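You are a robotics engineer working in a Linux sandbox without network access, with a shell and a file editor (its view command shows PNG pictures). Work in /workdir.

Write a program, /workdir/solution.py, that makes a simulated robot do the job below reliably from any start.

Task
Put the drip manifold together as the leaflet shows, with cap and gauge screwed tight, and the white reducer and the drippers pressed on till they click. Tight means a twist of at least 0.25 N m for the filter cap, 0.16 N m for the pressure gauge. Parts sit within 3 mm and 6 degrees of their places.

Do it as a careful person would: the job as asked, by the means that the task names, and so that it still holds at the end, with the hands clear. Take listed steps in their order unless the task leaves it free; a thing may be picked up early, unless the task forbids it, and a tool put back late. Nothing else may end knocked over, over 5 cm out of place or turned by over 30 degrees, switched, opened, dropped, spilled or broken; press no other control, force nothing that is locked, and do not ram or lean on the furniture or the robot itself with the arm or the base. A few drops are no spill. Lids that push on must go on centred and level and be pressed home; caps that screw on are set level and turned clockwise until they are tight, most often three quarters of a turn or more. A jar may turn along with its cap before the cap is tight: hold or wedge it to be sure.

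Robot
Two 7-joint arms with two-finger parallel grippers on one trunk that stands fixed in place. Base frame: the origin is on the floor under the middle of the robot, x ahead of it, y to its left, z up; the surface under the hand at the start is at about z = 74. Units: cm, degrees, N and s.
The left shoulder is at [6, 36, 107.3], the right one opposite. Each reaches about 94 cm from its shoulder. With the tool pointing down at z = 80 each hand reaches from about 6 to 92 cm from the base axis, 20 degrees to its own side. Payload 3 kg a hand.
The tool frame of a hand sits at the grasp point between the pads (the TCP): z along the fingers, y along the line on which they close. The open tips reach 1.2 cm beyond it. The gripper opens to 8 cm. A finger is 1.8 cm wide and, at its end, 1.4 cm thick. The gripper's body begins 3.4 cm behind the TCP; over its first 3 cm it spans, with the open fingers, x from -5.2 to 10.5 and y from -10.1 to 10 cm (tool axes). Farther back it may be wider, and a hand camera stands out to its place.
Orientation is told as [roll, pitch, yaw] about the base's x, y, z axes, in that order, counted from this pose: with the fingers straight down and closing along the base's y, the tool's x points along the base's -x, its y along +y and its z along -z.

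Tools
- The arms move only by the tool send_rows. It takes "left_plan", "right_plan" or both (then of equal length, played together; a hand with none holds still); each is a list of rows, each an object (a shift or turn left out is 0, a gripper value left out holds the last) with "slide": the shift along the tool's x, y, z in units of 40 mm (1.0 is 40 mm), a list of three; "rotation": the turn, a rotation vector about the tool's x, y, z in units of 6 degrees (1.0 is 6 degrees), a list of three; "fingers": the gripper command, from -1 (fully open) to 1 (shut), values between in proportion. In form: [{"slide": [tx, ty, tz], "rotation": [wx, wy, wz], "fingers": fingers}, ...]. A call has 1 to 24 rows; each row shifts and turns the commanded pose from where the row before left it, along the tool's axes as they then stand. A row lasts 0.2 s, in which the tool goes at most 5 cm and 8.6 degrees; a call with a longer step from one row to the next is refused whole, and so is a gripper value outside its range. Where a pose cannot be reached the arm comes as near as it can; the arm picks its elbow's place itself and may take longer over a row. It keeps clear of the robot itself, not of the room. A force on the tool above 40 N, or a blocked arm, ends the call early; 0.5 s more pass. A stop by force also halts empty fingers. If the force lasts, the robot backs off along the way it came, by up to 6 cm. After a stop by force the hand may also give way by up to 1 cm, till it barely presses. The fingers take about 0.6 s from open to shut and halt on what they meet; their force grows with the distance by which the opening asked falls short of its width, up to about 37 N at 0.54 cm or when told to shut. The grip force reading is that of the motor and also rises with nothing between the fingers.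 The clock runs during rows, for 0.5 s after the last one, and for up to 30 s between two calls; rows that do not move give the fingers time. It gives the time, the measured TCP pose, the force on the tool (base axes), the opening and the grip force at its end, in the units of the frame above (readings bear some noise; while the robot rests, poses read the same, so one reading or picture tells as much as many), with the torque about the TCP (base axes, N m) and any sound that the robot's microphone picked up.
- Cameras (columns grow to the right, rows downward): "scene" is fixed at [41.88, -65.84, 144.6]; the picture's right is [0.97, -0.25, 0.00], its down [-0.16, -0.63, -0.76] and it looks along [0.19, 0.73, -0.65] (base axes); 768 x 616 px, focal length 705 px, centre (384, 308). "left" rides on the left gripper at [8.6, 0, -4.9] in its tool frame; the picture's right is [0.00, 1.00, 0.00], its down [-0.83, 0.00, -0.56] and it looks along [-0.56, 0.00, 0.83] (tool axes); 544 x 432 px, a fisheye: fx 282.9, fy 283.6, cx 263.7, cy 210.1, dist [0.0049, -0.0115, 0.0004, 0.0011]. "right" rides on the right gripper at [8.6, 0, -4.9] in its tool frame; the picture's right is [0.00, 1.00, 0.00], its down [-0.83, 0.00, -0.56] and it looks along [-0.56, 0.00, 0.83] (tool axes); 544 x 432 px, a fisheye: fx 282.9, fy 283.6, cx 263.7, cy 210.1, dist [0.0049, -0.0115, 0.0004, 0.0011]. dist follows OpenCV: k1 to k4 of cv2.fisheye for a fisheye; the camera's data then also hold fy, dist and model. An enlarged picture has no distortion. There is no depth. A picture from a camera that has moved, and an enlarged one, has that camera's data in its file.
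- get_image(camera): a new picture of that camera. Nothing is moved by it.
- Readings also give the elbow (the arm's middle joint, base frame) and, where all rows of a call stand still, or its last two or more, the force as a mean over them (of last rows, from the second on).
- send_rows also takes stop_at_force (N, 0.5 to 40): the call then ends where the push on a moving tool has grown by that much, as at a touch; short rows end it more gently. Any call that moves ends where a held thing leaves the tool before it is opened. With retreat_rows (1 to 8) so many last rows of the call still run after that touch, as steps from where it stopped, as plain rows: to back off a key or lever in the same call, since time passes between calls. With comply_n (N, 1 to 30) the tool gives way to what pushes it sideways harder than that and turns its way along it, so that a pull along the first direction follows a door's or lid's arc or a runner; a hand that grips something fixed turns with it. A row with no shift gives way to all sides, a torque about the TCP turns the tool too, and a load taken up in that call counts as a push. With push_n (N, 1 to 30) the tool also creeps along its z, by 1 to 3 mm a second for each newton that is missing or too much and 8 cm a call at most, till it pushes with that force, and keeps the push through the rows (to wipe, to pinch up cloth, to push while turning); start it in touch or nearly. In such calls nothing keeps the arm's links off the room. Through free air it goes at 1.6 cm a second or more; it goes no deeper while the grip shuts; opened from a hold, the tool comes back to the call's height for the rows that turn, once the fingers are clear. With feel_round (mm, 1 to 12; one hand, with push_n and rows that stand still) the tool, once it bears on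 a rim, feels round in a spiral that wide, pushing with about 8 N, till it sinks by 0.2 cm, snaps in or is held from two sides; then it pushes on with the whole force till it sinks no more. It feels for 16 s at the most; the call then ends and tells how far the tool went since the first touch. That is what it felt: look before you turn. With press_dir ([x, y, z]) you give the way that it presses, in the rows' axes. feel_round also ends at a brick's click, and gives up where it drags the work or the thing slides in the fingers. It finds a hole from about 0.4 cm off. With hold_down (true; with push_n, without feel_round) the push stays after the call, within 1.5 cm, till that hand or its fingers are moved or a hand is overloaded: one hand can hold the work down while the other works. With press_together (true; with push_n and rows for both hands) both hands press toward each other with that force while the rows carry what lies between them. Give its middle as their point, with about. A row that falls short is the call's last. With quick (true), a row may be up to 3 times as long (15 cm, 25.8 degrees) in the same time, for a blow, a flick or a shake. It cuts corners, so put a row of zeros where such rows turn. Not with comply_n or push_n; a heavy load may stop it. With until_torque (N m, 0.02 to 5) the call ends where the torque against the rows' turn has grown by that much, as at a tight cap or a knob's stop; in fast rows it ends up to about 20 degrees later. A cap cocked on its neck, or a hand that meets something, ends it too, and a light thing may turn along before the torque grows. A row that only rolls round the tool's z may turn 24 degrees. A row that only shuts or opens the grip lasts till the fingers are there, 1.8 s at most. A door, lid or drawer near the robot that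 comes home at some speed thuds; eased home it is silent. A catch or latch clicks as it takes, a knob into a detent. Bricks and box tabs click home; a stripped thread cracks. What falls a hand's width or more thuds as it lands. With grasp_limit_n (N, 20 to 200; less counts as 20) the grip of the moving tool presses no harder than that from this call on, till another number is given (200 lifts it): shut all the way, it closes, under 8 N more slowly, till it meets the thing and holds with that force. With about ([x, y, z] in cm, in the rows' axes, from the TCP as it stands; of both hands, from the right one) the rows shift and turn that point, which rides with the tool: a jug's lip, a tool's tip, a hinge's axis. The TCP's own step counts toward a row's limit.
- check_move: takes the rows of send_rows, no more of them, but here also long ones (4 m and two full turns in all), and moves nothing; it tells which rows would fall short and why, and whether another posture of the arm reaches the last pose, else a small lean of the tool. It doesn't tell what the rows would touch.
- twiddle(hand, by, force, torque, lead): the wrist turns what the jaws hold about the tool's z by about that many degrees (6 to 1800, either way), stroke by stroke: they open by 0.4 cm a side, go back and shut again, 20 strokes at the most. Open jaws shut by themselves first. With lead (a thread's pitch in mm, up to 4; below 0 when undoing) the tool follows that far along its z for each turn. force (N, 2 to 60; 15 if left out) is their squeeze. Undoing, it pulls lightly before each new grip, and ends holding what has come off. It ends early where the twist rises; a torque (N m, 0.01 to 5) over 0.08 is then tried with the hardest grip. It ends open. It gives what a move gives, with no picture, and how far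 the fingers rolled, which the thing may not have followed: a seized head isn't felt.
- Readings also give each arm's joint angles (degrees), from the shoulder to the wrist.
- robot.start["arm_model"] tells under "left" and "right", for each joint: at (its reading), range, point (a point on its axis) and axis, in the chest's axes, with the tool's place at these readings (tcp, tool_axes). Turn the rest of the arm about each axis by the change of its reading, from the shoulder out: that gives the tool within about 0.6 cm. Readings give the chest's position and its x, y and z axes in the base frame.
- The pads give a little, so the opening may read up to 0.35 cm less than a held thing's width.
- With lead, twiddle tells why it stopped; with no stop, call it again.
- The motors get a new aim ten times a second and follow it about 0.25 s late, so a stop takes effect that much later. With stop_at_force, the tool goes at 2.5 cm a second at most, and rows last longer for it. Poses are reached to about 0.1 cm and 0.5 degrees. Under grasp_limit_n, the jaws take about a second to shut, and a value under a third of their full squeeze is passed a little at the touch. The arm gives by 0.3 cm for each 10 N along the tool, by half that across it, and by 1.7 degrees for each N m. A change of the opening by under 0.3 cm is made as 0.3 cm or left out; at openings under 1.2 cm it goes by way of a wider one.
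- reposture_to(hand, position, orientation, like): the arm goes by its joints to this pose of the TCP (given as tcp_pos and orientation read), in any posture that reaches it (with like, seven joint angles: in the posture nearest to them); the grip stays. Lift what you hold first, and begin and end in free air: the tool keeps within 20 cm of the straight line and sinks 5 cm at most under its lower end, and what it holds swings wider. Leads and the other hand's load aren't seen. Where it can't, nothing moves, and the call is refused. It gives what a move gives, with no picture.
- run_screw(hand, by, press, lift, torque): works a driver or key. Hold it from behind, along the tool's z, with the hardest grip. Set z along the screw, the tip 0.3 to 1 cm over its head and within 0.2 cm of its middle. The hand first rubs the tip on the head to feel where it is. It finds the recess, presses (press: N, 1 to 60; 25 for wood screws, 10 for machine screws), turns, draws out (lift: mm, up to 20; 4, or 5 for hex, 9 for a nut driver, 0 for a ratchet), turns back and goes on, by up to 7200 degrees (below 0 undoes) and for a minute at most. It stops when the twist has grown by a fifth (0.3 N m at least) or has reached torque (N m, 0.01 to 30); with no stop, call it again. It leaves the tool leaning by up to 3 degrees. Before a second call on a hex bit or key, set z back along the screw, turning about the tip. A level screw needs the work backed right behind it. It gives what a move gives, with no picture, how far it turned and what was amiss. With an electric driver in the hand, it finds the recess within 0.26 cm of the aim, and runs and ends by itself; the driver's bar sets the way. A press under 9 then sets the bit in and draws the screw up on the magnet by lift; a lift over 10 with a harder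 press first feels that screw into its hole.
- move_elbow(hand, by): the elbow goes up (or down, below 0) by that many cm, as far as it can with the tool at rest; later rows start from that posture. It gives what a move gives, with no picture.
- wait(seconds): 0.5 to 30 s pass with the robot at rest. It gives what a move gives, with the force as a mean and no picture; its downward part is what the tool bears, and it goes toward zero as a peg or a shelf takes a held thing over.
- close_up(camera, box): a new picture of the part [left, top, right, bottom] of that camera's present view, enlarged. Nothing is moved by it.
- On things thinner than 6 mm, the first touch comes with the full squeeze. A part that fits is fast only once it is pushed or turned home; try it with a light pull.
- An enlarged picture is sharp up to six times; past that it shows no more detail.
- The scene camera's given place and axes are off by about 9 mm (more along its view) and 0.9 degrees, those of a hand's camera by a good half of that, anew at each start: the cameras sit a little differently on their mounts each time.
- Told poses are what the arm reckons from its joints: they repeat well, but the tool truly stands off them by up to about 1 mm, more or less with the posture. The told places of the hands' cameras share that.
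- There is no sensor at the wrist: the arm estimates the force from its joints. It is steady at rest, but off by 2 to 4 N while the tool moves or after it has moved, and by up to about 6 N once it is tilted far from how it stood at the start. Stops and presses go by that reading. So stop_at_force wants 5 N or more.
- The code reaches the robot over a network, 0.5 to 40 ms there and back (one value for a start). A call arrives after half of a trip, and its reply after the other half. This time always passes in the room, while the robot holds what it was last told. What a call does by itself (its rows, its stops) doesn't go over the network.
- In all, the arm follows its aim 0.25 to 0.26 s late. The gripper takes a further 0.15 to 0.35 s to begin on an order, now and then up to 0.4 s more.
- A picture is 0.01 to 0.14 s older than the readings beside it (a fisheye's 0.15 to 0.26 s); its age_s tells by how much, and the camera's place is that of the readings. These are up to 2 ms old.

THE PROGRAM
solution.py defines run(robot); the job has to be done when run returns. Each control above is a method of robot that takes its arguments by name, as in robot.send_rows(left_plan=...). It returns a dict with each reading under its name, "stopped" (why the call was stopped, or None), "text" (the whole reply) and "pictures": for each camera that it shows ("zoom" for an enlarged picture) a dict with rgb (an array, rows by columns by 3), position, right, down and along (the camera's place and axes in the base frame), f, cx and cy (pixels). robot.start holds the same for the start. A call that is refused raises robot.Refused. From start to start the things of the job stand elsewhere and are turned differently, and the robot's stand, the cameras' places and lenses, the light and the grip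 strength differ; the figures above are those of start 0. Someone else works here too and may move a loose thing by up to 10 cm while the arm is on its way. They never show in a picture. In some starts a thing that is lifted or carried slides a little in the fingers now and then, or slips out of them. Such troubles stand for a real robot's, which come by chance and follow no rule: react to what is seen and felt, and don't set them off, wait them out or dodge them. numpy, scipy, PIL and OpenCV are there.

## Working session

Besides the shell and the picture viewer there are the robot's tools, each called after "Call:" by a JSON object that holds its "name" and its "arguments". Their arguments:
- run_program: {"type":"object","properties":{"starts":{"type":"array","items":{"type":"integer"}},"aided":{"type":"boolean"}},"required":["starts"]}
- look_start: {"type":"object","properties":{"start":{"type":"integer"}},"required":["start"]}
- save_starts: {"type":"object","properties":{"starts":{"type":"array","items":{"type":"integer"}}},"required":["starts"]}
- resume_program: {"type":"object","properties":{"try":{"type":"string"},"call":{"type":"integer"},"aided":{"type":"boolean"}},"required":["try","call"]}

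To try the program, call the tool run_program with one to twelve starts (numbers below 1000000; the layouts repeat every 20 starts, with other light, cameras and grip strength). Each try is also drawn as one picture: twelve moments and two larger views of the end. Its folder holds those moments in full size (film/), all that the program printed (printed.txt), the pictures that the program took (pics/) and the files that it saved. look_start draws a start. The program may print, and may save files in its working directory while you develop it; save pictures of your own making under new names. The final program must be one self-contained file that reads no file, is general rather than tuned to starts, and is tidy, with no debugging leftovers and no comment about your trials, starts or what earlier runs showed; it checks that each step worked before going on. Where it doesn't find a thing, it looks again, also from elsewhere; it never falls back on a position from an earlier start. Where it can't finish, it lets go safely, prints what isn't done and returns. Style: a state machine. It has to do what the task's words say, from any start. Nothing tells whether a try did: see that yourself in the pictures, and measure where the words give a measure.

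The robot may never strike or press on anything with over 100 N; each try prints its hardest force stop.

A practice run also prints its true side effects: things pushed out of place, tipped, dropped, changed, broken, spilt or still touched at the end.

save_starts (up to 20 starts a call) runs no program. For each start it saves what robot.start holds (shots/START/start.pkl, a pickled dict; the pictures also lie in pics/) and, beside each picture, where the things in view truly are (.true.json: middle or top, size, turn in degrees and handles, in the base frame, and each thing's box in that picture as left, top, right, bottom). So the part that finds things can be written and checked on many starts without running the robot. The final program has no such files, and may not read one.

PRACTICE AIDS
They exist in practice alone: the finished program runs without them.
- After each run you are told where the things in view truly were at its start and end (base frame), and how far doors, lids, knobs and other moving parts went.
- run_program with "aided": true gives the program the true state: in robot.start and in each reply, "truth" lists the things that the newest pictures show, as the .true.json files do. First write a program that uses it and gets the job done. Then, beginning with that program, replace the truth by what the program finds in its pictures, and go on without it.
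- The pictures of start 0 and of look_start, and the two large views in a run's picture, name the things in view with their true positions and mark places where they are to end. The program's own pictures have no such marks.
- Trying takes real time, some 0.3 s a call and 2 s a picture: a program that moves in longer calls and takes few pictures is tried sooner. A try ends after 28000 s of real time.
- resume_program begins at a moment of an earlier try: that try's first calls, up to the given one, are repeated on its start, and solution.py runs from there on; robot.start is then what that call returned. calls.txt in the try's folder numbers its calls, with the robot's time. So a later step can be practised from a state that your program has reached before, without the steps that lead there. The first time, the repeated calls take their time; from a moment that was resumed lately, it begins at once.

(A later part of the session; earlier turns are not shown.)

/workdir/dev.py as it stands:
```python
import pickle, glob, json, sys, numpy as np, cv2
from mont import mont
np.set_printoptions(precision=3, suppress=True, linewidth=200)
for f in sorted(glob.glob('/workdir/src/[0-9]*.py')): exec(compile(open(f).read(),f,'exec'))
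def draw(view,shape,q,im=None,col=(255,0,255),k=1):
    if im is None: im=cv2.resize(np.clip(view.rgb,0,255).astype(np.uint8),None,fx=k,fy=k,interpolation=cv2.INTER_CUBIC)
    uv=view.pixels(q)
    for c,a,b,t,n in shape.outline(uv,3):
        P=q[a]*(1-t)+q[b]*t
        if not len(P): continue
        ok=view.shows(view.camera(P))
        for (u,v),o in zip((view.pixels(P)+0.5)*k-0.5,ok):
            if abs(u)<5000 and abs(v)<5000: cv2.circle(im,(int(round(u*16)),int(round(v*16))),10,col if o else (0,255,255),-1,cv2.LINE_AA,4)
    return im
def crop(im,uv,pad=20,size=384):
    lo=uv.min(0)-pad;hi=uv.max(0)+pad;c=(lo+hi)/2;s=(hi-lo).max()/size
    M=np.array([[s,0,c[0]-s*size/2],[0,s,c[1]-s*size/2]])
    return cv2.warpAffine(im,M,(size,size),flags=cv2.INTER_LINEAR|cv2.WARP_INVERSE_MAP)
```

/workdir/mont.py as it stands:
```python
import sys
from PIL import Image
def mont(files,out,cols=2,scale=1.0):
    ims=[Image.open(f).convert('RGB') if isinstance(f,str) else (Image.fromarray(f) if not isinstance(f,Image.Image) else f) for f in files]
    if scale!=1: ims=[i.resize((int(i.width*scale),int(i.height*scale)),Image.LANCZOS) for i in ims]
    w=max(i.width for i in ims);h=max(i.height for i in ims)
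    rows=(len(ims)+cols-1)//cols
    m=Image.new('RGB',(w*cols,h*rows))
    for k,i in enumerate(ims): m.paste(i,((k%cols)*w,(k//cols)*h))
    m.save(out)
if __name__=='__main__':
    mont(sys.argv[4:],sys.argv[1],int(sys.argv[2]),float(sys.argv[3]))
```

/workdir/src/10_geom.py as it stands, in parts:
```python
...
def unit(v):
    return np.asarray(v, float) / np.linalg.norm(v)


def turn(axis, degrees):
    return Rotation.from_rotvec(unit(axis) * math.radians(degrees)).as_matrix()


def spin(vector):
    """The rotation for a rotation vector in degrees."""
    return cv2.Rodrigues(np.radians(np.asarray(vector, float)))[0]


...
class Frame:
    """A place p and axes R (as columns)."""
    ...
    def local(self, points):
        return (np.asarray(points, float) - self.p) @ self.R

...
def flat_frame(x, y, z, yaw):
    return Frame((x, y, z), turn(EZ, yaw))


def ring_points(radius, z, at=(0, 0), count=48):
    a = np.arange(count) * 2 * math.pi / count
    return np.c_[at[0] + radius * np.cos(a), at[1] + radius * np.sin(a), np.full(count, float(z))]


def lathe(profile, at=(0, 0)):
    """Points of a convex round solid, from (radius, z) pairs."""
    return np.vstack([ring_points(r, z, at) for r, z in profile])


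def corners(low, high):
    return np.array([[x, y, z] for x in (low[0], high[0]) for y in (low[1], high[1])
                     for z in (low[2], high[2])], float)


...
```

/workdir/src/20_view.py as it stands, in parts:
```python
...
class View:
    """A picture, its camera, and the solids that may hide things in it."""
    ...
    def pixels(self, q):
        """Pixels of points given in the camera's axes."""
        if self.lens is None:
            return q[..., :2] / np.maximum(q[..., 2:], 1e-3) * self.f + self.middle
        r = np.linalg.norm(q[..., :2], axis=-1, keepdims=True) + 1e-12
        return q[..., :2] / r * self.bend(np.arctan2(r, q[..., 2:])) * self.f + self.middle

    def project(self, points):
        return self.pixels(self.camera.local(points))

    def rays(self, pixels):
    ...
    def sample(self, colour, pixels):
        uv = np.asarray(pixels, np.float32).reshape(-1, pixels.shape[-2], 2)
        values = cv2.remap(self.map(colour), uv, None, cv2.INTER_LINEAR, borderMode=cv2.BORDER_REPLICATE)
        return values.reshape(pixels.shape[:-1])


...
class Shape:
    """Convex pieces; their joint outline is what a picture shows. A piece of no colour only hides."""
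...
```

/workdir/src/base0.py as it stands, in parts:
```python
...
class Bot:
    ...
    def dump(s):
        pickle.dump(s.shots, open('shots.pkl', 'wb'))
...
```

View /workdir/v/b.png

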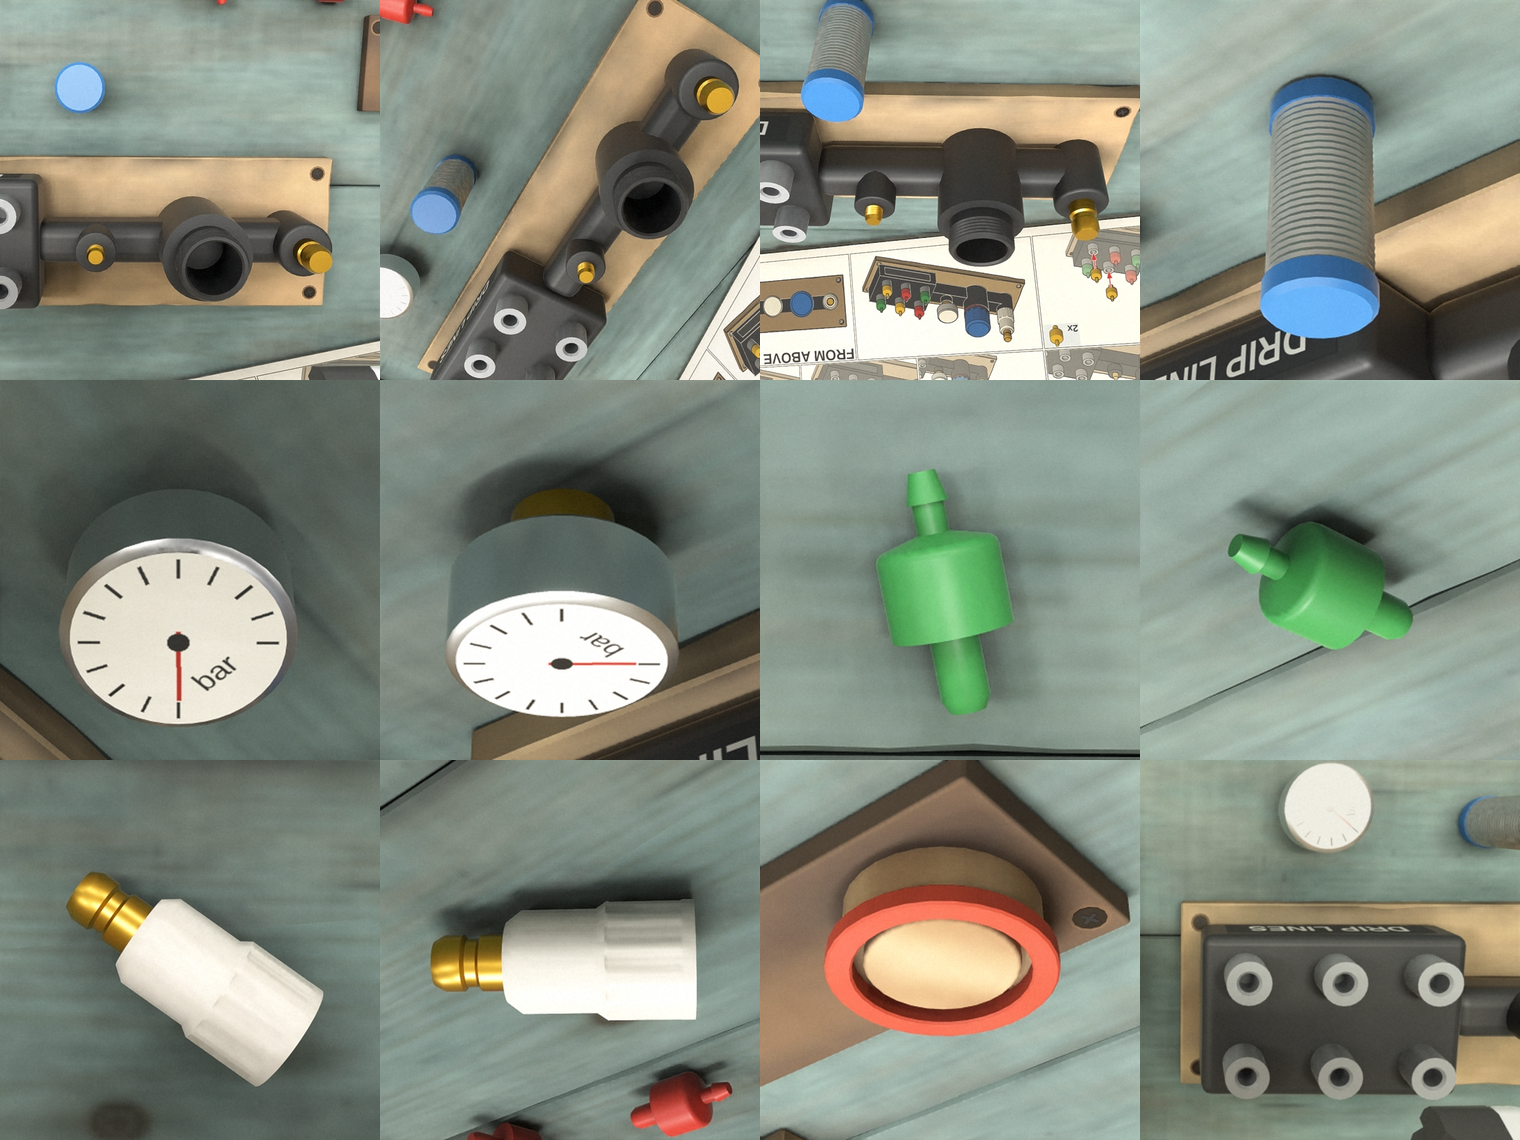

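View /workdir/v/a.png

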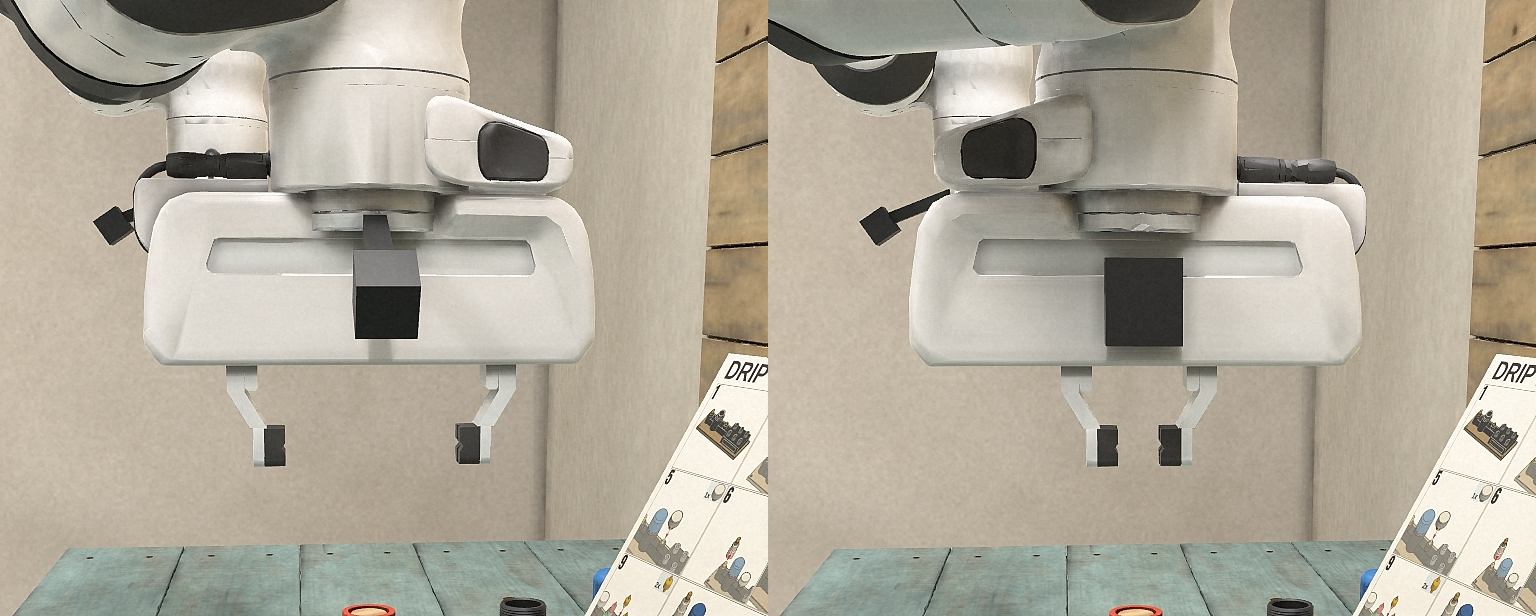

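```bash
cd /workdir; cat > t1.py <<'EOF'
from dev import *
S=pickle.load(open('runs/005_start14/shots.pkl','rb'))
def rect(v,z,c,half,res):
    g=np.arange(-half,half,res)
    P=np.stack(np.meshgrid(c[0]+g,c[1]+g,[z],indexing='ij'),-1)[:,:,0]
    uv=v.project(P).astype(np.float32)
    return cv2.remap(v.rgb,uv,None,cv2.INTER_LINEAR),P
ims=[]
for i in (0,1,2,3,4,32,33,34):
    im,P=rect(View(S[i]),80,(70.3,0),8,0.04); ims.append(np.clip(im,0,255).astype(np.uint8))
mont(ims,'v/a.png',4,0.9)
EOF
python3 t1.py
```

```text
(no output)
```

View /workdir/v/a.png

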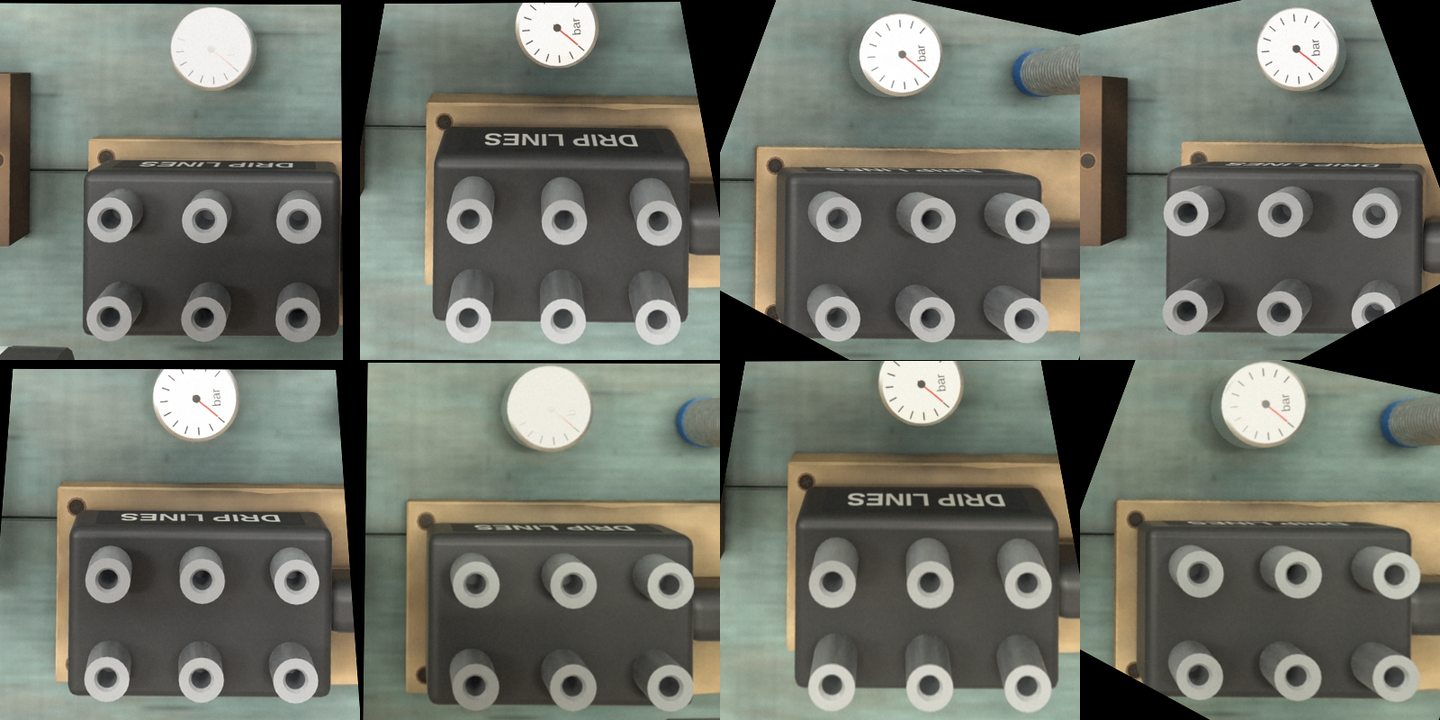

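```bash
cd /workdir; cat > t1.py <<'EOF'
from dev import *
S=pickle.load(open('runs/005_start14/shots.pkl','rb'))
def rect(v,z,c,half,res):
    g=np.arange(-half,half,res)
    P=np.stack(np.meshgrid(c[0]+g,c[1]+g,[z],indexing='ij'),-1)[:,:,0]
    return v.sample('light',v.project(P)),P
obs={'left':[],'right':[]}
G=np.array([[a,b] for a in(-2.15,2.15) for b in(-4.2,0,4.2)])
for i in (0,1,2,3,4,32,33,34,35,36):
    v=View(S[i]); im,P=rect(v,80,(74,1),9,0.05)
    g=np.stack(np.meshgrid(np.arange(-3.5,3.5,.05),np.arange(-5.6,5.6,.05),indexing='ij'),-1)
    d=np.linalg.norm(g[:,:,None]-G,axis=-1).min(-1)
    T=((d>.55)&(d<1))*1.0-(d<.4)*2.0-((d>1.05)&(d<1.3))*0.5
    r=cv2.matchTemplate(im,T.astype(np.float32),cv2.TM_CCOEFF_NORMED); a,b=np.unravel_index(r.argmax(),r.shape)
    c=P[a,b,:2]+[3.5,5.6]; out=[]
    for k,g in enumerate(G):
        sh=Shape([Piece(ring_points(1,0),'light')])
        f=fit(sh,lambda x,v:v.camera.local(sh.points*x[2]+[x[0],x[1],80]),[*(c+g),1],[.3,.3,.1],[v],[.15,.1,.05,.05])
        out.append((round(f.x[2],3),round(f.support,2),round(f.error,2)))
        if f.support>.7: obs[S[i]['cam']].append((v,k,v.project(np.r_[f.x[:2],80])))
    print(i,r.max().round(2),c,[tuple(map(float,o)) for o in out])
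M={}
for h in obs:
    def res(x):
        m=Frame(x[:3],spin(x[3:6])); X=flat_frame(*x[6:10])(np.c_[G*x[10:12],np.zeros(6)])
        return np.concatenate([(v.pixels((v.told@m).local(X[k]))-uv)/v.f*25 for v,k,uv in obs[h]])
    r=least_squares(res,[0]*6+[74,1,80,0,1,1]); print(h,r.x,r.x[10:]*[4.3,4.2],np.std(r.fun),np.sqrt(np.diag(np.linalg.inv(r.jac.T@r.jac)))*np.std(r.fun))
    M[h]=Frame(r.x[:3],spin(r.x[3:6]))
pickle.dump({h:(m.p,m.R) for h,m in M.items()},open('v/m14.pkl','wb'))
EOF
python3 t1.py
```

```text
0 0.64 [74.25  1.05] [(1.004, 1.0, 0.2), (1.002, 1.0, 0.2), (1.0, 1.0, 0.15), (1.002, 1.0, 0.21), (1.0, 1.0, 0.25), (0.999, 1.0, 0.26)]
1 0.56 [74.3   1.05] [(1.006, 0.98, 0.15), (1.006, 1.0, 0.13), (1.006, 1.0, 0.15), (1.004, 1.0, 0.15), (1.003, 1.0, 0.12), (1.003, 1.0, 0.14)]
2 0.6 [74.25  1.4 ] [(1.005, 0.98, 0.19), (1.003, 1.0, 0.28), (1.002, 1.0, 0.17), (1.005, 1.0, 0.17), (1.004, 1.0, 0.2), (1.001, 0.98, 0.25)]
3 0.61 [74.   0.9] [(1.002, 1.0, 0.17), (1.003, 0.98, 0.19), (1.003, 0.98, 0.18), (0.998, 1.0, 0.27), (1.001, 1.0, 0.19), (1.001, 1.0, 0.1)]
4 0.62 [74.25  0.95] [(1.003, 0.98, 0.27), (1.002, 1.0, 0.17), (1.001, 1.0, 0.18), (1.001, 1.0, 0.22), (1.001, 1.0, 0.14), (1.0, 1.0, 0.15)]
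32 0.51 [74.5   1.45] [(1.038, 1.0, 0.21), (1.037, 1.0, 0.19), (1.037, 1.0, 0.11), (1.038, 0.98, 0.22), (1.038, 1.0, 0.16), (1.036, 0.94, 0.25)]
33 0.43 [74.5  1.3] [(1.046, 1.0, 0.17), (1.046, 1.0, 0.12), (1.046, 1.0, 0.11), (1.045, 1.0, 0.13), (1.046, 1.0, 0.1), (1.046, 1.0, 0.14)]
34 0.47 [74.05  1.6 ] [(1.041, 1.0, 0.21), (1.044, 1.0, 0.14), (1.046, 1.0, 0.16), (1.041, 1.0, 0.2), (1.044, 1.0, 0.2), (1.044, 0.95, 0.29)]
35 0.47 [74.25  0.85] [(1.047, 1.0, 0.16), (1.045, 1.0, 0.26), (1.041, 1.0, 0.18), (1.046, 1.0, 0.24), (1.046, 1.0, 0.18), (1.044, 1.0, 0.13)]
36 0.53 [74.5  1.2] [(1.031, 0.97, 0.2), (1.03, 1.0, 0.27), (1.029, 1.0, 0.18), (1.031, 1.0, 0.18), (1.031, 1.0, 0.16), (1.03, 1.0, 0.13)]
left [-0.067 -0.365 -0.013 -0.122  0.499 -0.53  74.032  1.239 79.898  0.073  1.023  1.   ] [4.4   4.202] 0.0028246580946435507 [0.004 0.006 0.008 0.009 0.008 0.024 0.001 0.002 0.009 0.026 0.    0.   ]
right [-0.209 -0.239  0.695  0.437  0.282 -0.505 73.893  1.198 79.943  0.221  1.022  0.999] [4.395 4.198] 0.004598487683596066 [0.006 0.009 0.011 0.013 0.013 0.035 0.003 0.003 0.012 0.038 0.001 0.   ]
```

```bash
cd /workdir; cat > t2.py <<'EOF'
from dev import *
S=pickle.load(open('runs/005_start14/shots.pkl','rb'))
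M={h:Frame(*m) for h,m in pickle.load(open('v/m14.pkl','rb')).items()}
V=lambda i:View(S[i],M.get(S[i]['cam']))
ims=[]
def meas(name,mk,x0,sp,idx,reaches=(.5,.3,.2,.1,.1,.05,.05),show=2):
    def build(x):
        F,pieces=mk(x); return Shape([Piece(F(p),c) for p,c in pieces])
    sh=build(x0); vs=[V(i) for i in idx]
    f=fit(sh,lambda x,v:v.camera.local(build(x).points),x0,sp,vs,reaches)
    print(name,f.x,round(f.support,2),round(f.error,2))
    for v in vs[-show:]:
        q=v.camera.local(build(f.x).points); ims.append(crop(draw(v,sh,q,k=2),v.pixels(q)*2,size=300))
def lying(x,y,z,yaw,pit): return Frame((x,y,z),turn(EZ,yaw)@turn(EY,90+pit))
def drip(x):
    a,b,c,d,rs,rb,ro,r1,r2=x[5:]
    return lying(*x[:5]),[(lathe([(rs-.15,-1.95),(rs,-1.75),(rs,a)]),'green'),(lathe([(rb-.03,a),(rb,a+.05),(rb,b),(rb-.2,b+.2)]),'green'),(lathe([(ro,b),(ro,c)]),'green'),(lathe([(r1,c),(r2,d)]),'green')]
meas('drip',drip,[53.8,10.9,75,192,0,-.7,.7,1.4,1.95,.4,1,.22,.3,.22],[1,1,1,10,3]+[.2]*9,[16,17,18],show=3)
def red(x):
    r0,z1,r1,z2,z3,rn,z4=x[5:]
    return lying(*x[:5]),[(lathe([(r0,-3.5),(r0,z1),(r1,z1+.2)]),'white'),(lathe([(r1,z1),(r1,z2),(r1-.3,z3)]),'white'),(lathe([(rn,z3),(rn,z4-.4),(rn-.2,z4)]),'yellow')]
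meas('red',red,[48.4,28.2,75.5,-145,2,1.55,-1.1,1.35,1.2,1.6,.75,3.5],[1,1,1,10,3]+[.2]*7,[21,22,23],show=3)
def fil(x):
    r,a,b,top=x[2:]
    return Frame((x[0],x[1],74)),[(lathe([(r,0),(r,a)]),'blue'),(lathe([(r-.05,a),(r-.05,b)]),None),(lathe([(r,b),(r,top-.15),(r-.15,top)]),'blue')]
meas('filter',fil,[64.8,10,1.35,.6,5.3,6],[1,1]+[.2]*4,[10,11,12])
def gau(x): return Frame((x[0],x[1],x[2])),[(ring_points(x[3],0),'white')]
meas('gauge',gau,[64.1,1,77.2,1.9],[1,1,.3,.2],[13,14,15])
def cap(x):
    r,a,r2,top=x[2:]
    return Frame((x[0],x[1],74)),[(lathe([(r,0),(r,a),(r2,top)]),'blue')]
meas('cap',cap,[88.8,44.9,2.5,3.4,2.1,3.9],[1,1]+[.2]*4,[29,30,31])
def seal(x): return Frame((x[0],x[1],x[2])),[(lathe([(x[3],0),(x[3],x[4])]),'red')]
meas('seal',seal,[63,37.2,76,2.5,.5],[1,1,.3,.2,.2],[24,25,26])
def pin(x): return Frame((x[0],x[1],x[2])),[(lathe([(x[3],-x[4]),(x[3],-.15),(x[3]-.1,0)]),'yellow')]
for i in (5,7,8):
    v=V(i)
def tri(obs):
    A=np.zeros((3,3));b=np.zeros(3)
    for i,uv in obs:
        v=V(i);d=unit(v.rays(np.array(uv,float)));P=np.eye(3)-np.outer(d,d);A+=P;b+=P@v.camera.p
    return np.linalg.solve(A,b)
k=1/.7
g=tri([(5,(95*k,254*k)),(8,(205*k,273*k)),(9,(114*k,217*k))]); n=tri([(5,(321*k,262*k)),(8,(339*k,99*k)),(9,(326*k,231*k))]); h=tri([(5,(217*k,266*k)),(8,(271*k,204*k)),(9,(222*k,248*k))])
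print(g,n,h)
meas('stud',pin,[*g,.45,.8],[.5,.5,.5,.2,.3],[5,6,7,8,9])
meas('nipple',pin,[*n,.75,1.6],[.5,.5,.5,.2,.3],[5,6,7,8,9])
mont(ims,'v/a.png',5)
EOF
python3 t2.py
```

```text
drip [ 53.827  10.96   75.008 191.41   -0.063  -0.644   0.686   1.486   1.995   0.388   0.99    0.254   0.336   0.219] 0.7 0.8
red [  48.49    28.2     75.476 -126.917    4.722    1.422   -1.128    1.411    1.149    1.565    0.649    3.603] 0.49 0.8
filter [64.778  9.938  1.346  0.732  5.257  6.02 ] 0.78 0.65
gauge [64.066  0.972 77.105  2.025] 0.43 0.75
cap [88.829 44.915  2.511  3.381  2.116  3.877] 0.81 0.7
seal [63.013 37.226 76.036  2.498  0.423] 0.99 0.69
[73.937 10.845 79.964] [74.061 23.083 80.702] [73.916 17.122 81.946]
stud [74.037 10.836 80.269  0.503  0.895] 1.0 0.53
nipple [74.014 23.048 80.937  0.742  1.963] 0.96 0.72
```

View /workdir/v/a.png

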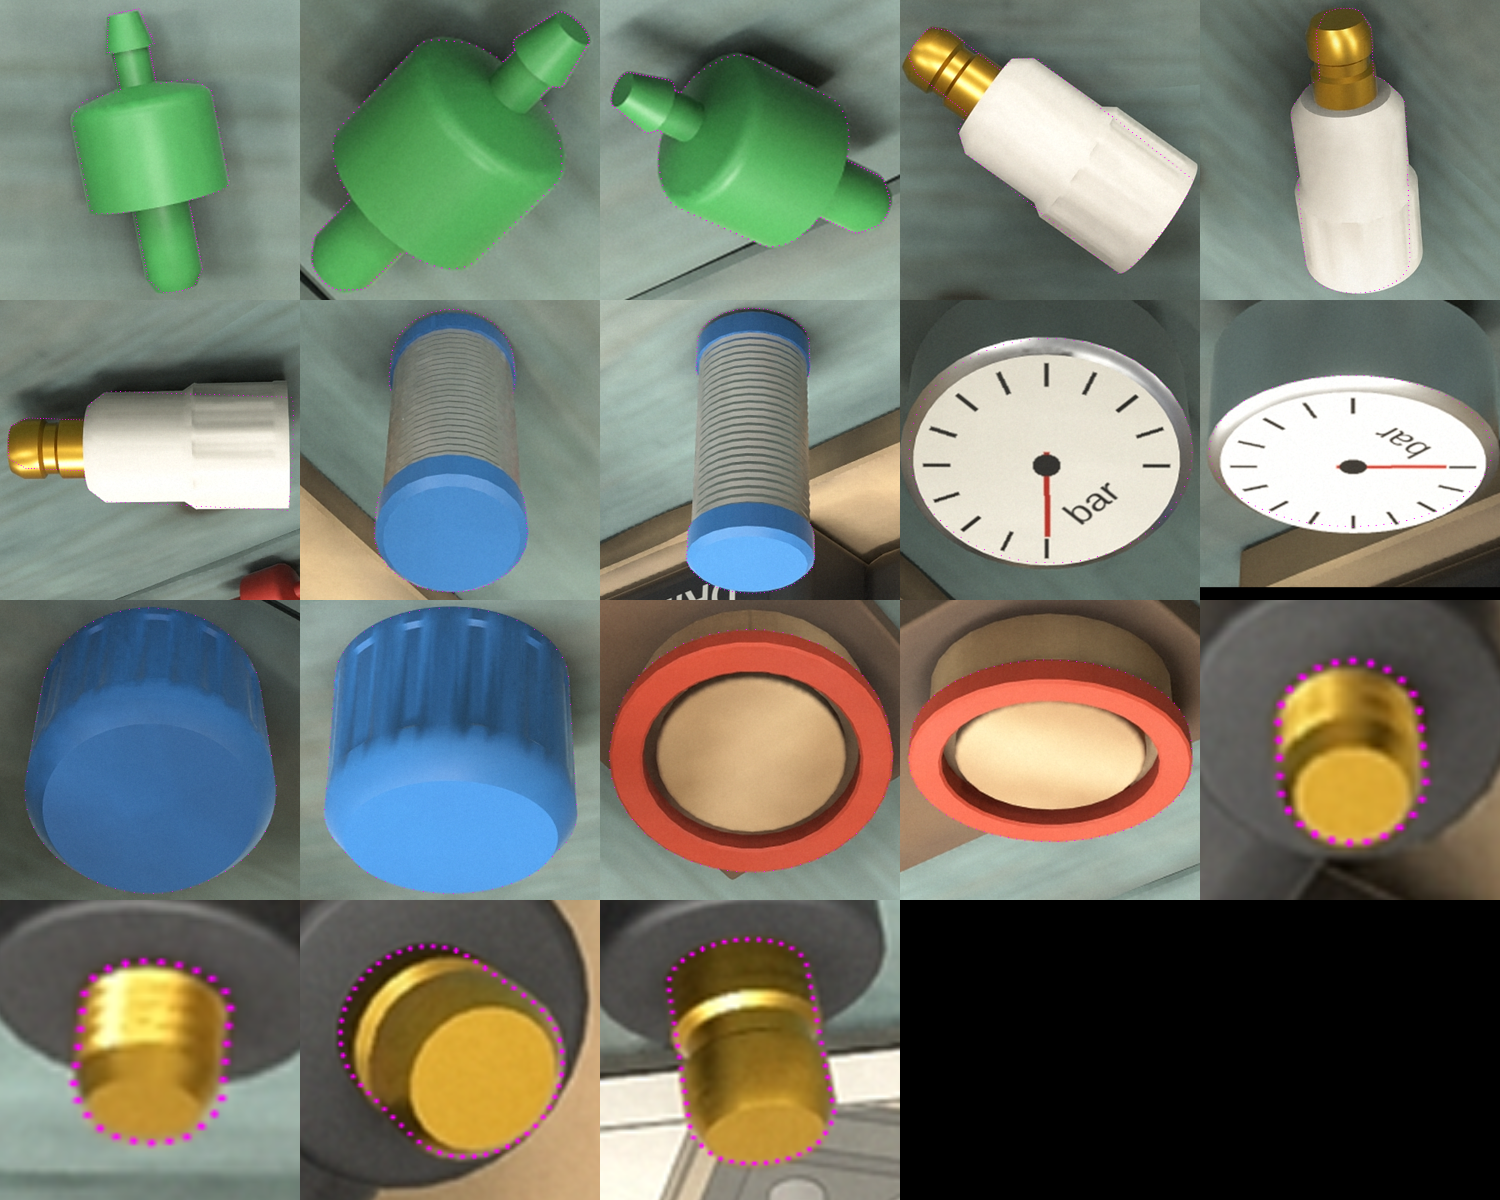

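```bash
cd /workdir; cat > t3.py <<'EOF'
src=open('t2.py').read()
exec(src[:src.index("def drip")]); exec(src[src.index("def red"):src.index("meas('red'")])
meas('red',red,[48.4,28.2,75.5,-124,2,1.55,-1.1,1.35,1.2,1.6,.75,3.5],[1,1,1,10,3]+[.2]*7,[21,22,23],show=2)
F=flat_frame(74.03,1.24,74,0.05)
def man(x):
    y,rh,zh,rn,zn,rp,zp,rg,zg,zb,bx,by,zt,rt=x
    return F,[(lathe([(rh,.8),(rh,zh)],(0,y)),'dark'),(lathe([(rn,zh),(rn,zn)],(0,y)),'dark'),(lathe([(rp,.8),(rp,zp-.15),(rp-.15,zp)],(0,21.8)),'dark'),(lathe([(rg,3),(rg,zg-.15),(rg-.15,zg)],(0,9.6)),'dark'),
      (corners((-bx,-by,.8),(bx,by,zb)),'dark'),(lathe([(rt,6),(rt,21.8)])[:,[0,2,1]]+[0,0,zt],'dark'),(lathe([(.75,5),(.75,6.9)],(0,21.8)),None),(lathe([(.5,5.3),(.5,6.3)],(0,9.6)),None)]
meas('man',man,[15.9,2.4,6.4,1.85,8,1.5,5,1.1,5.3,4.3,3.7,6.2,2.6,1.1],[.2]*14,[0,1,2,3,5,6,7,8,9],show=5)
def box(x): return flat_frame(x[0],x[1],74,x[2]),[(corners((-x[3],-x[4],0),(x[3],x[4],x[5])),'warm')]
meas('board',box,[74,10,0,4.5,15.3,.8],[.5]*6,[1,2,3,5,6,7,8],(1,.5,.3,.2,.1,.1),show=1)
meas('rack',box,[70,-17,0,4.5,7.7,1.6],[1]*6,[37,38],(2,1.5,1,.5,.3,.2,.1,.1),show=2)
meas('stand',box,[63,33.5,0,3,6.5,.8],[1]*6,[27,28],(2,1.5,1,.5,.3,.2,.1,.1),show=2)
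def leaf(x): return Frame((x[0],x[1],x[2]),turn(EZ,x[3])@turn(EY,x[4])),[(corners((0,-x[5],0),(0.1,x[5],x[6])),'white')]
meas('leaf',leaf,[87,12,74,12,30,20,30],[3,3,.2,5,5,3,3],[43,39,40],(4,3,2,2,1.5,1,.5,.3,.3),show=3)
mont(ims,'v/a.png',5)
def rect(v,z,c,half,res):
    g=np.arange(-half,half,res)
    P=np.stack(np.meshgrid(c[0]+g,c[1]+g,[z],indexing='ij'),-1)[:,:,0]
    im=np.clip(cv2.remap(v.rgb,v.project(P).astype(np.float32),None,cv2.INTER_LINEAR)*2,0,255).astype(np.uint8)
    for r in (1.5,1.9): cv2.circle(im,(int(half/res),)*2,int(r/res),(255,0,255),1)
    return im
mont([rect(V(i),82,(74.03,17.14),3,0.02) for i in (5,6,7,8,9)],'v/b.png',5)
EOF
sed -i 's/cv2.circle(im,(int(round(u\*16)),int(round(v\*16))),10,/cv2.circle(im,(int(round(u*16)),int(round(v*16))),int(max(10,np.ptp(uv,axis=0).max()*k*16\/300)),/' dev.py; python3 t3.py
```

```text
red [  48.442   28.168   75.447 -124.376    2.555    1.602   -1.148    1.405    1.113    1.515    0.761    3.539] 0.93 0.43
man [15.8    2.455  6.555  1.799  8.112  1.584  5.028  1.206  5.458  4.256  3.837  6.077  2.627  1.436] 0.75 0.65
board [74.047 10.049  0.032  4.991 16.012  1.085] 0.79 0.54
rack [ 69.929 -17.498   0.186   4.484   7.784   2.   ] 1.0 0.44
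stand [63.013 34.038  0.023  2.991  6.18   0.717] 0.91 0.48
leaf [85.676 11.825 74.465 12.798 29.938 21.049 30.192] 0.77 0.59
```

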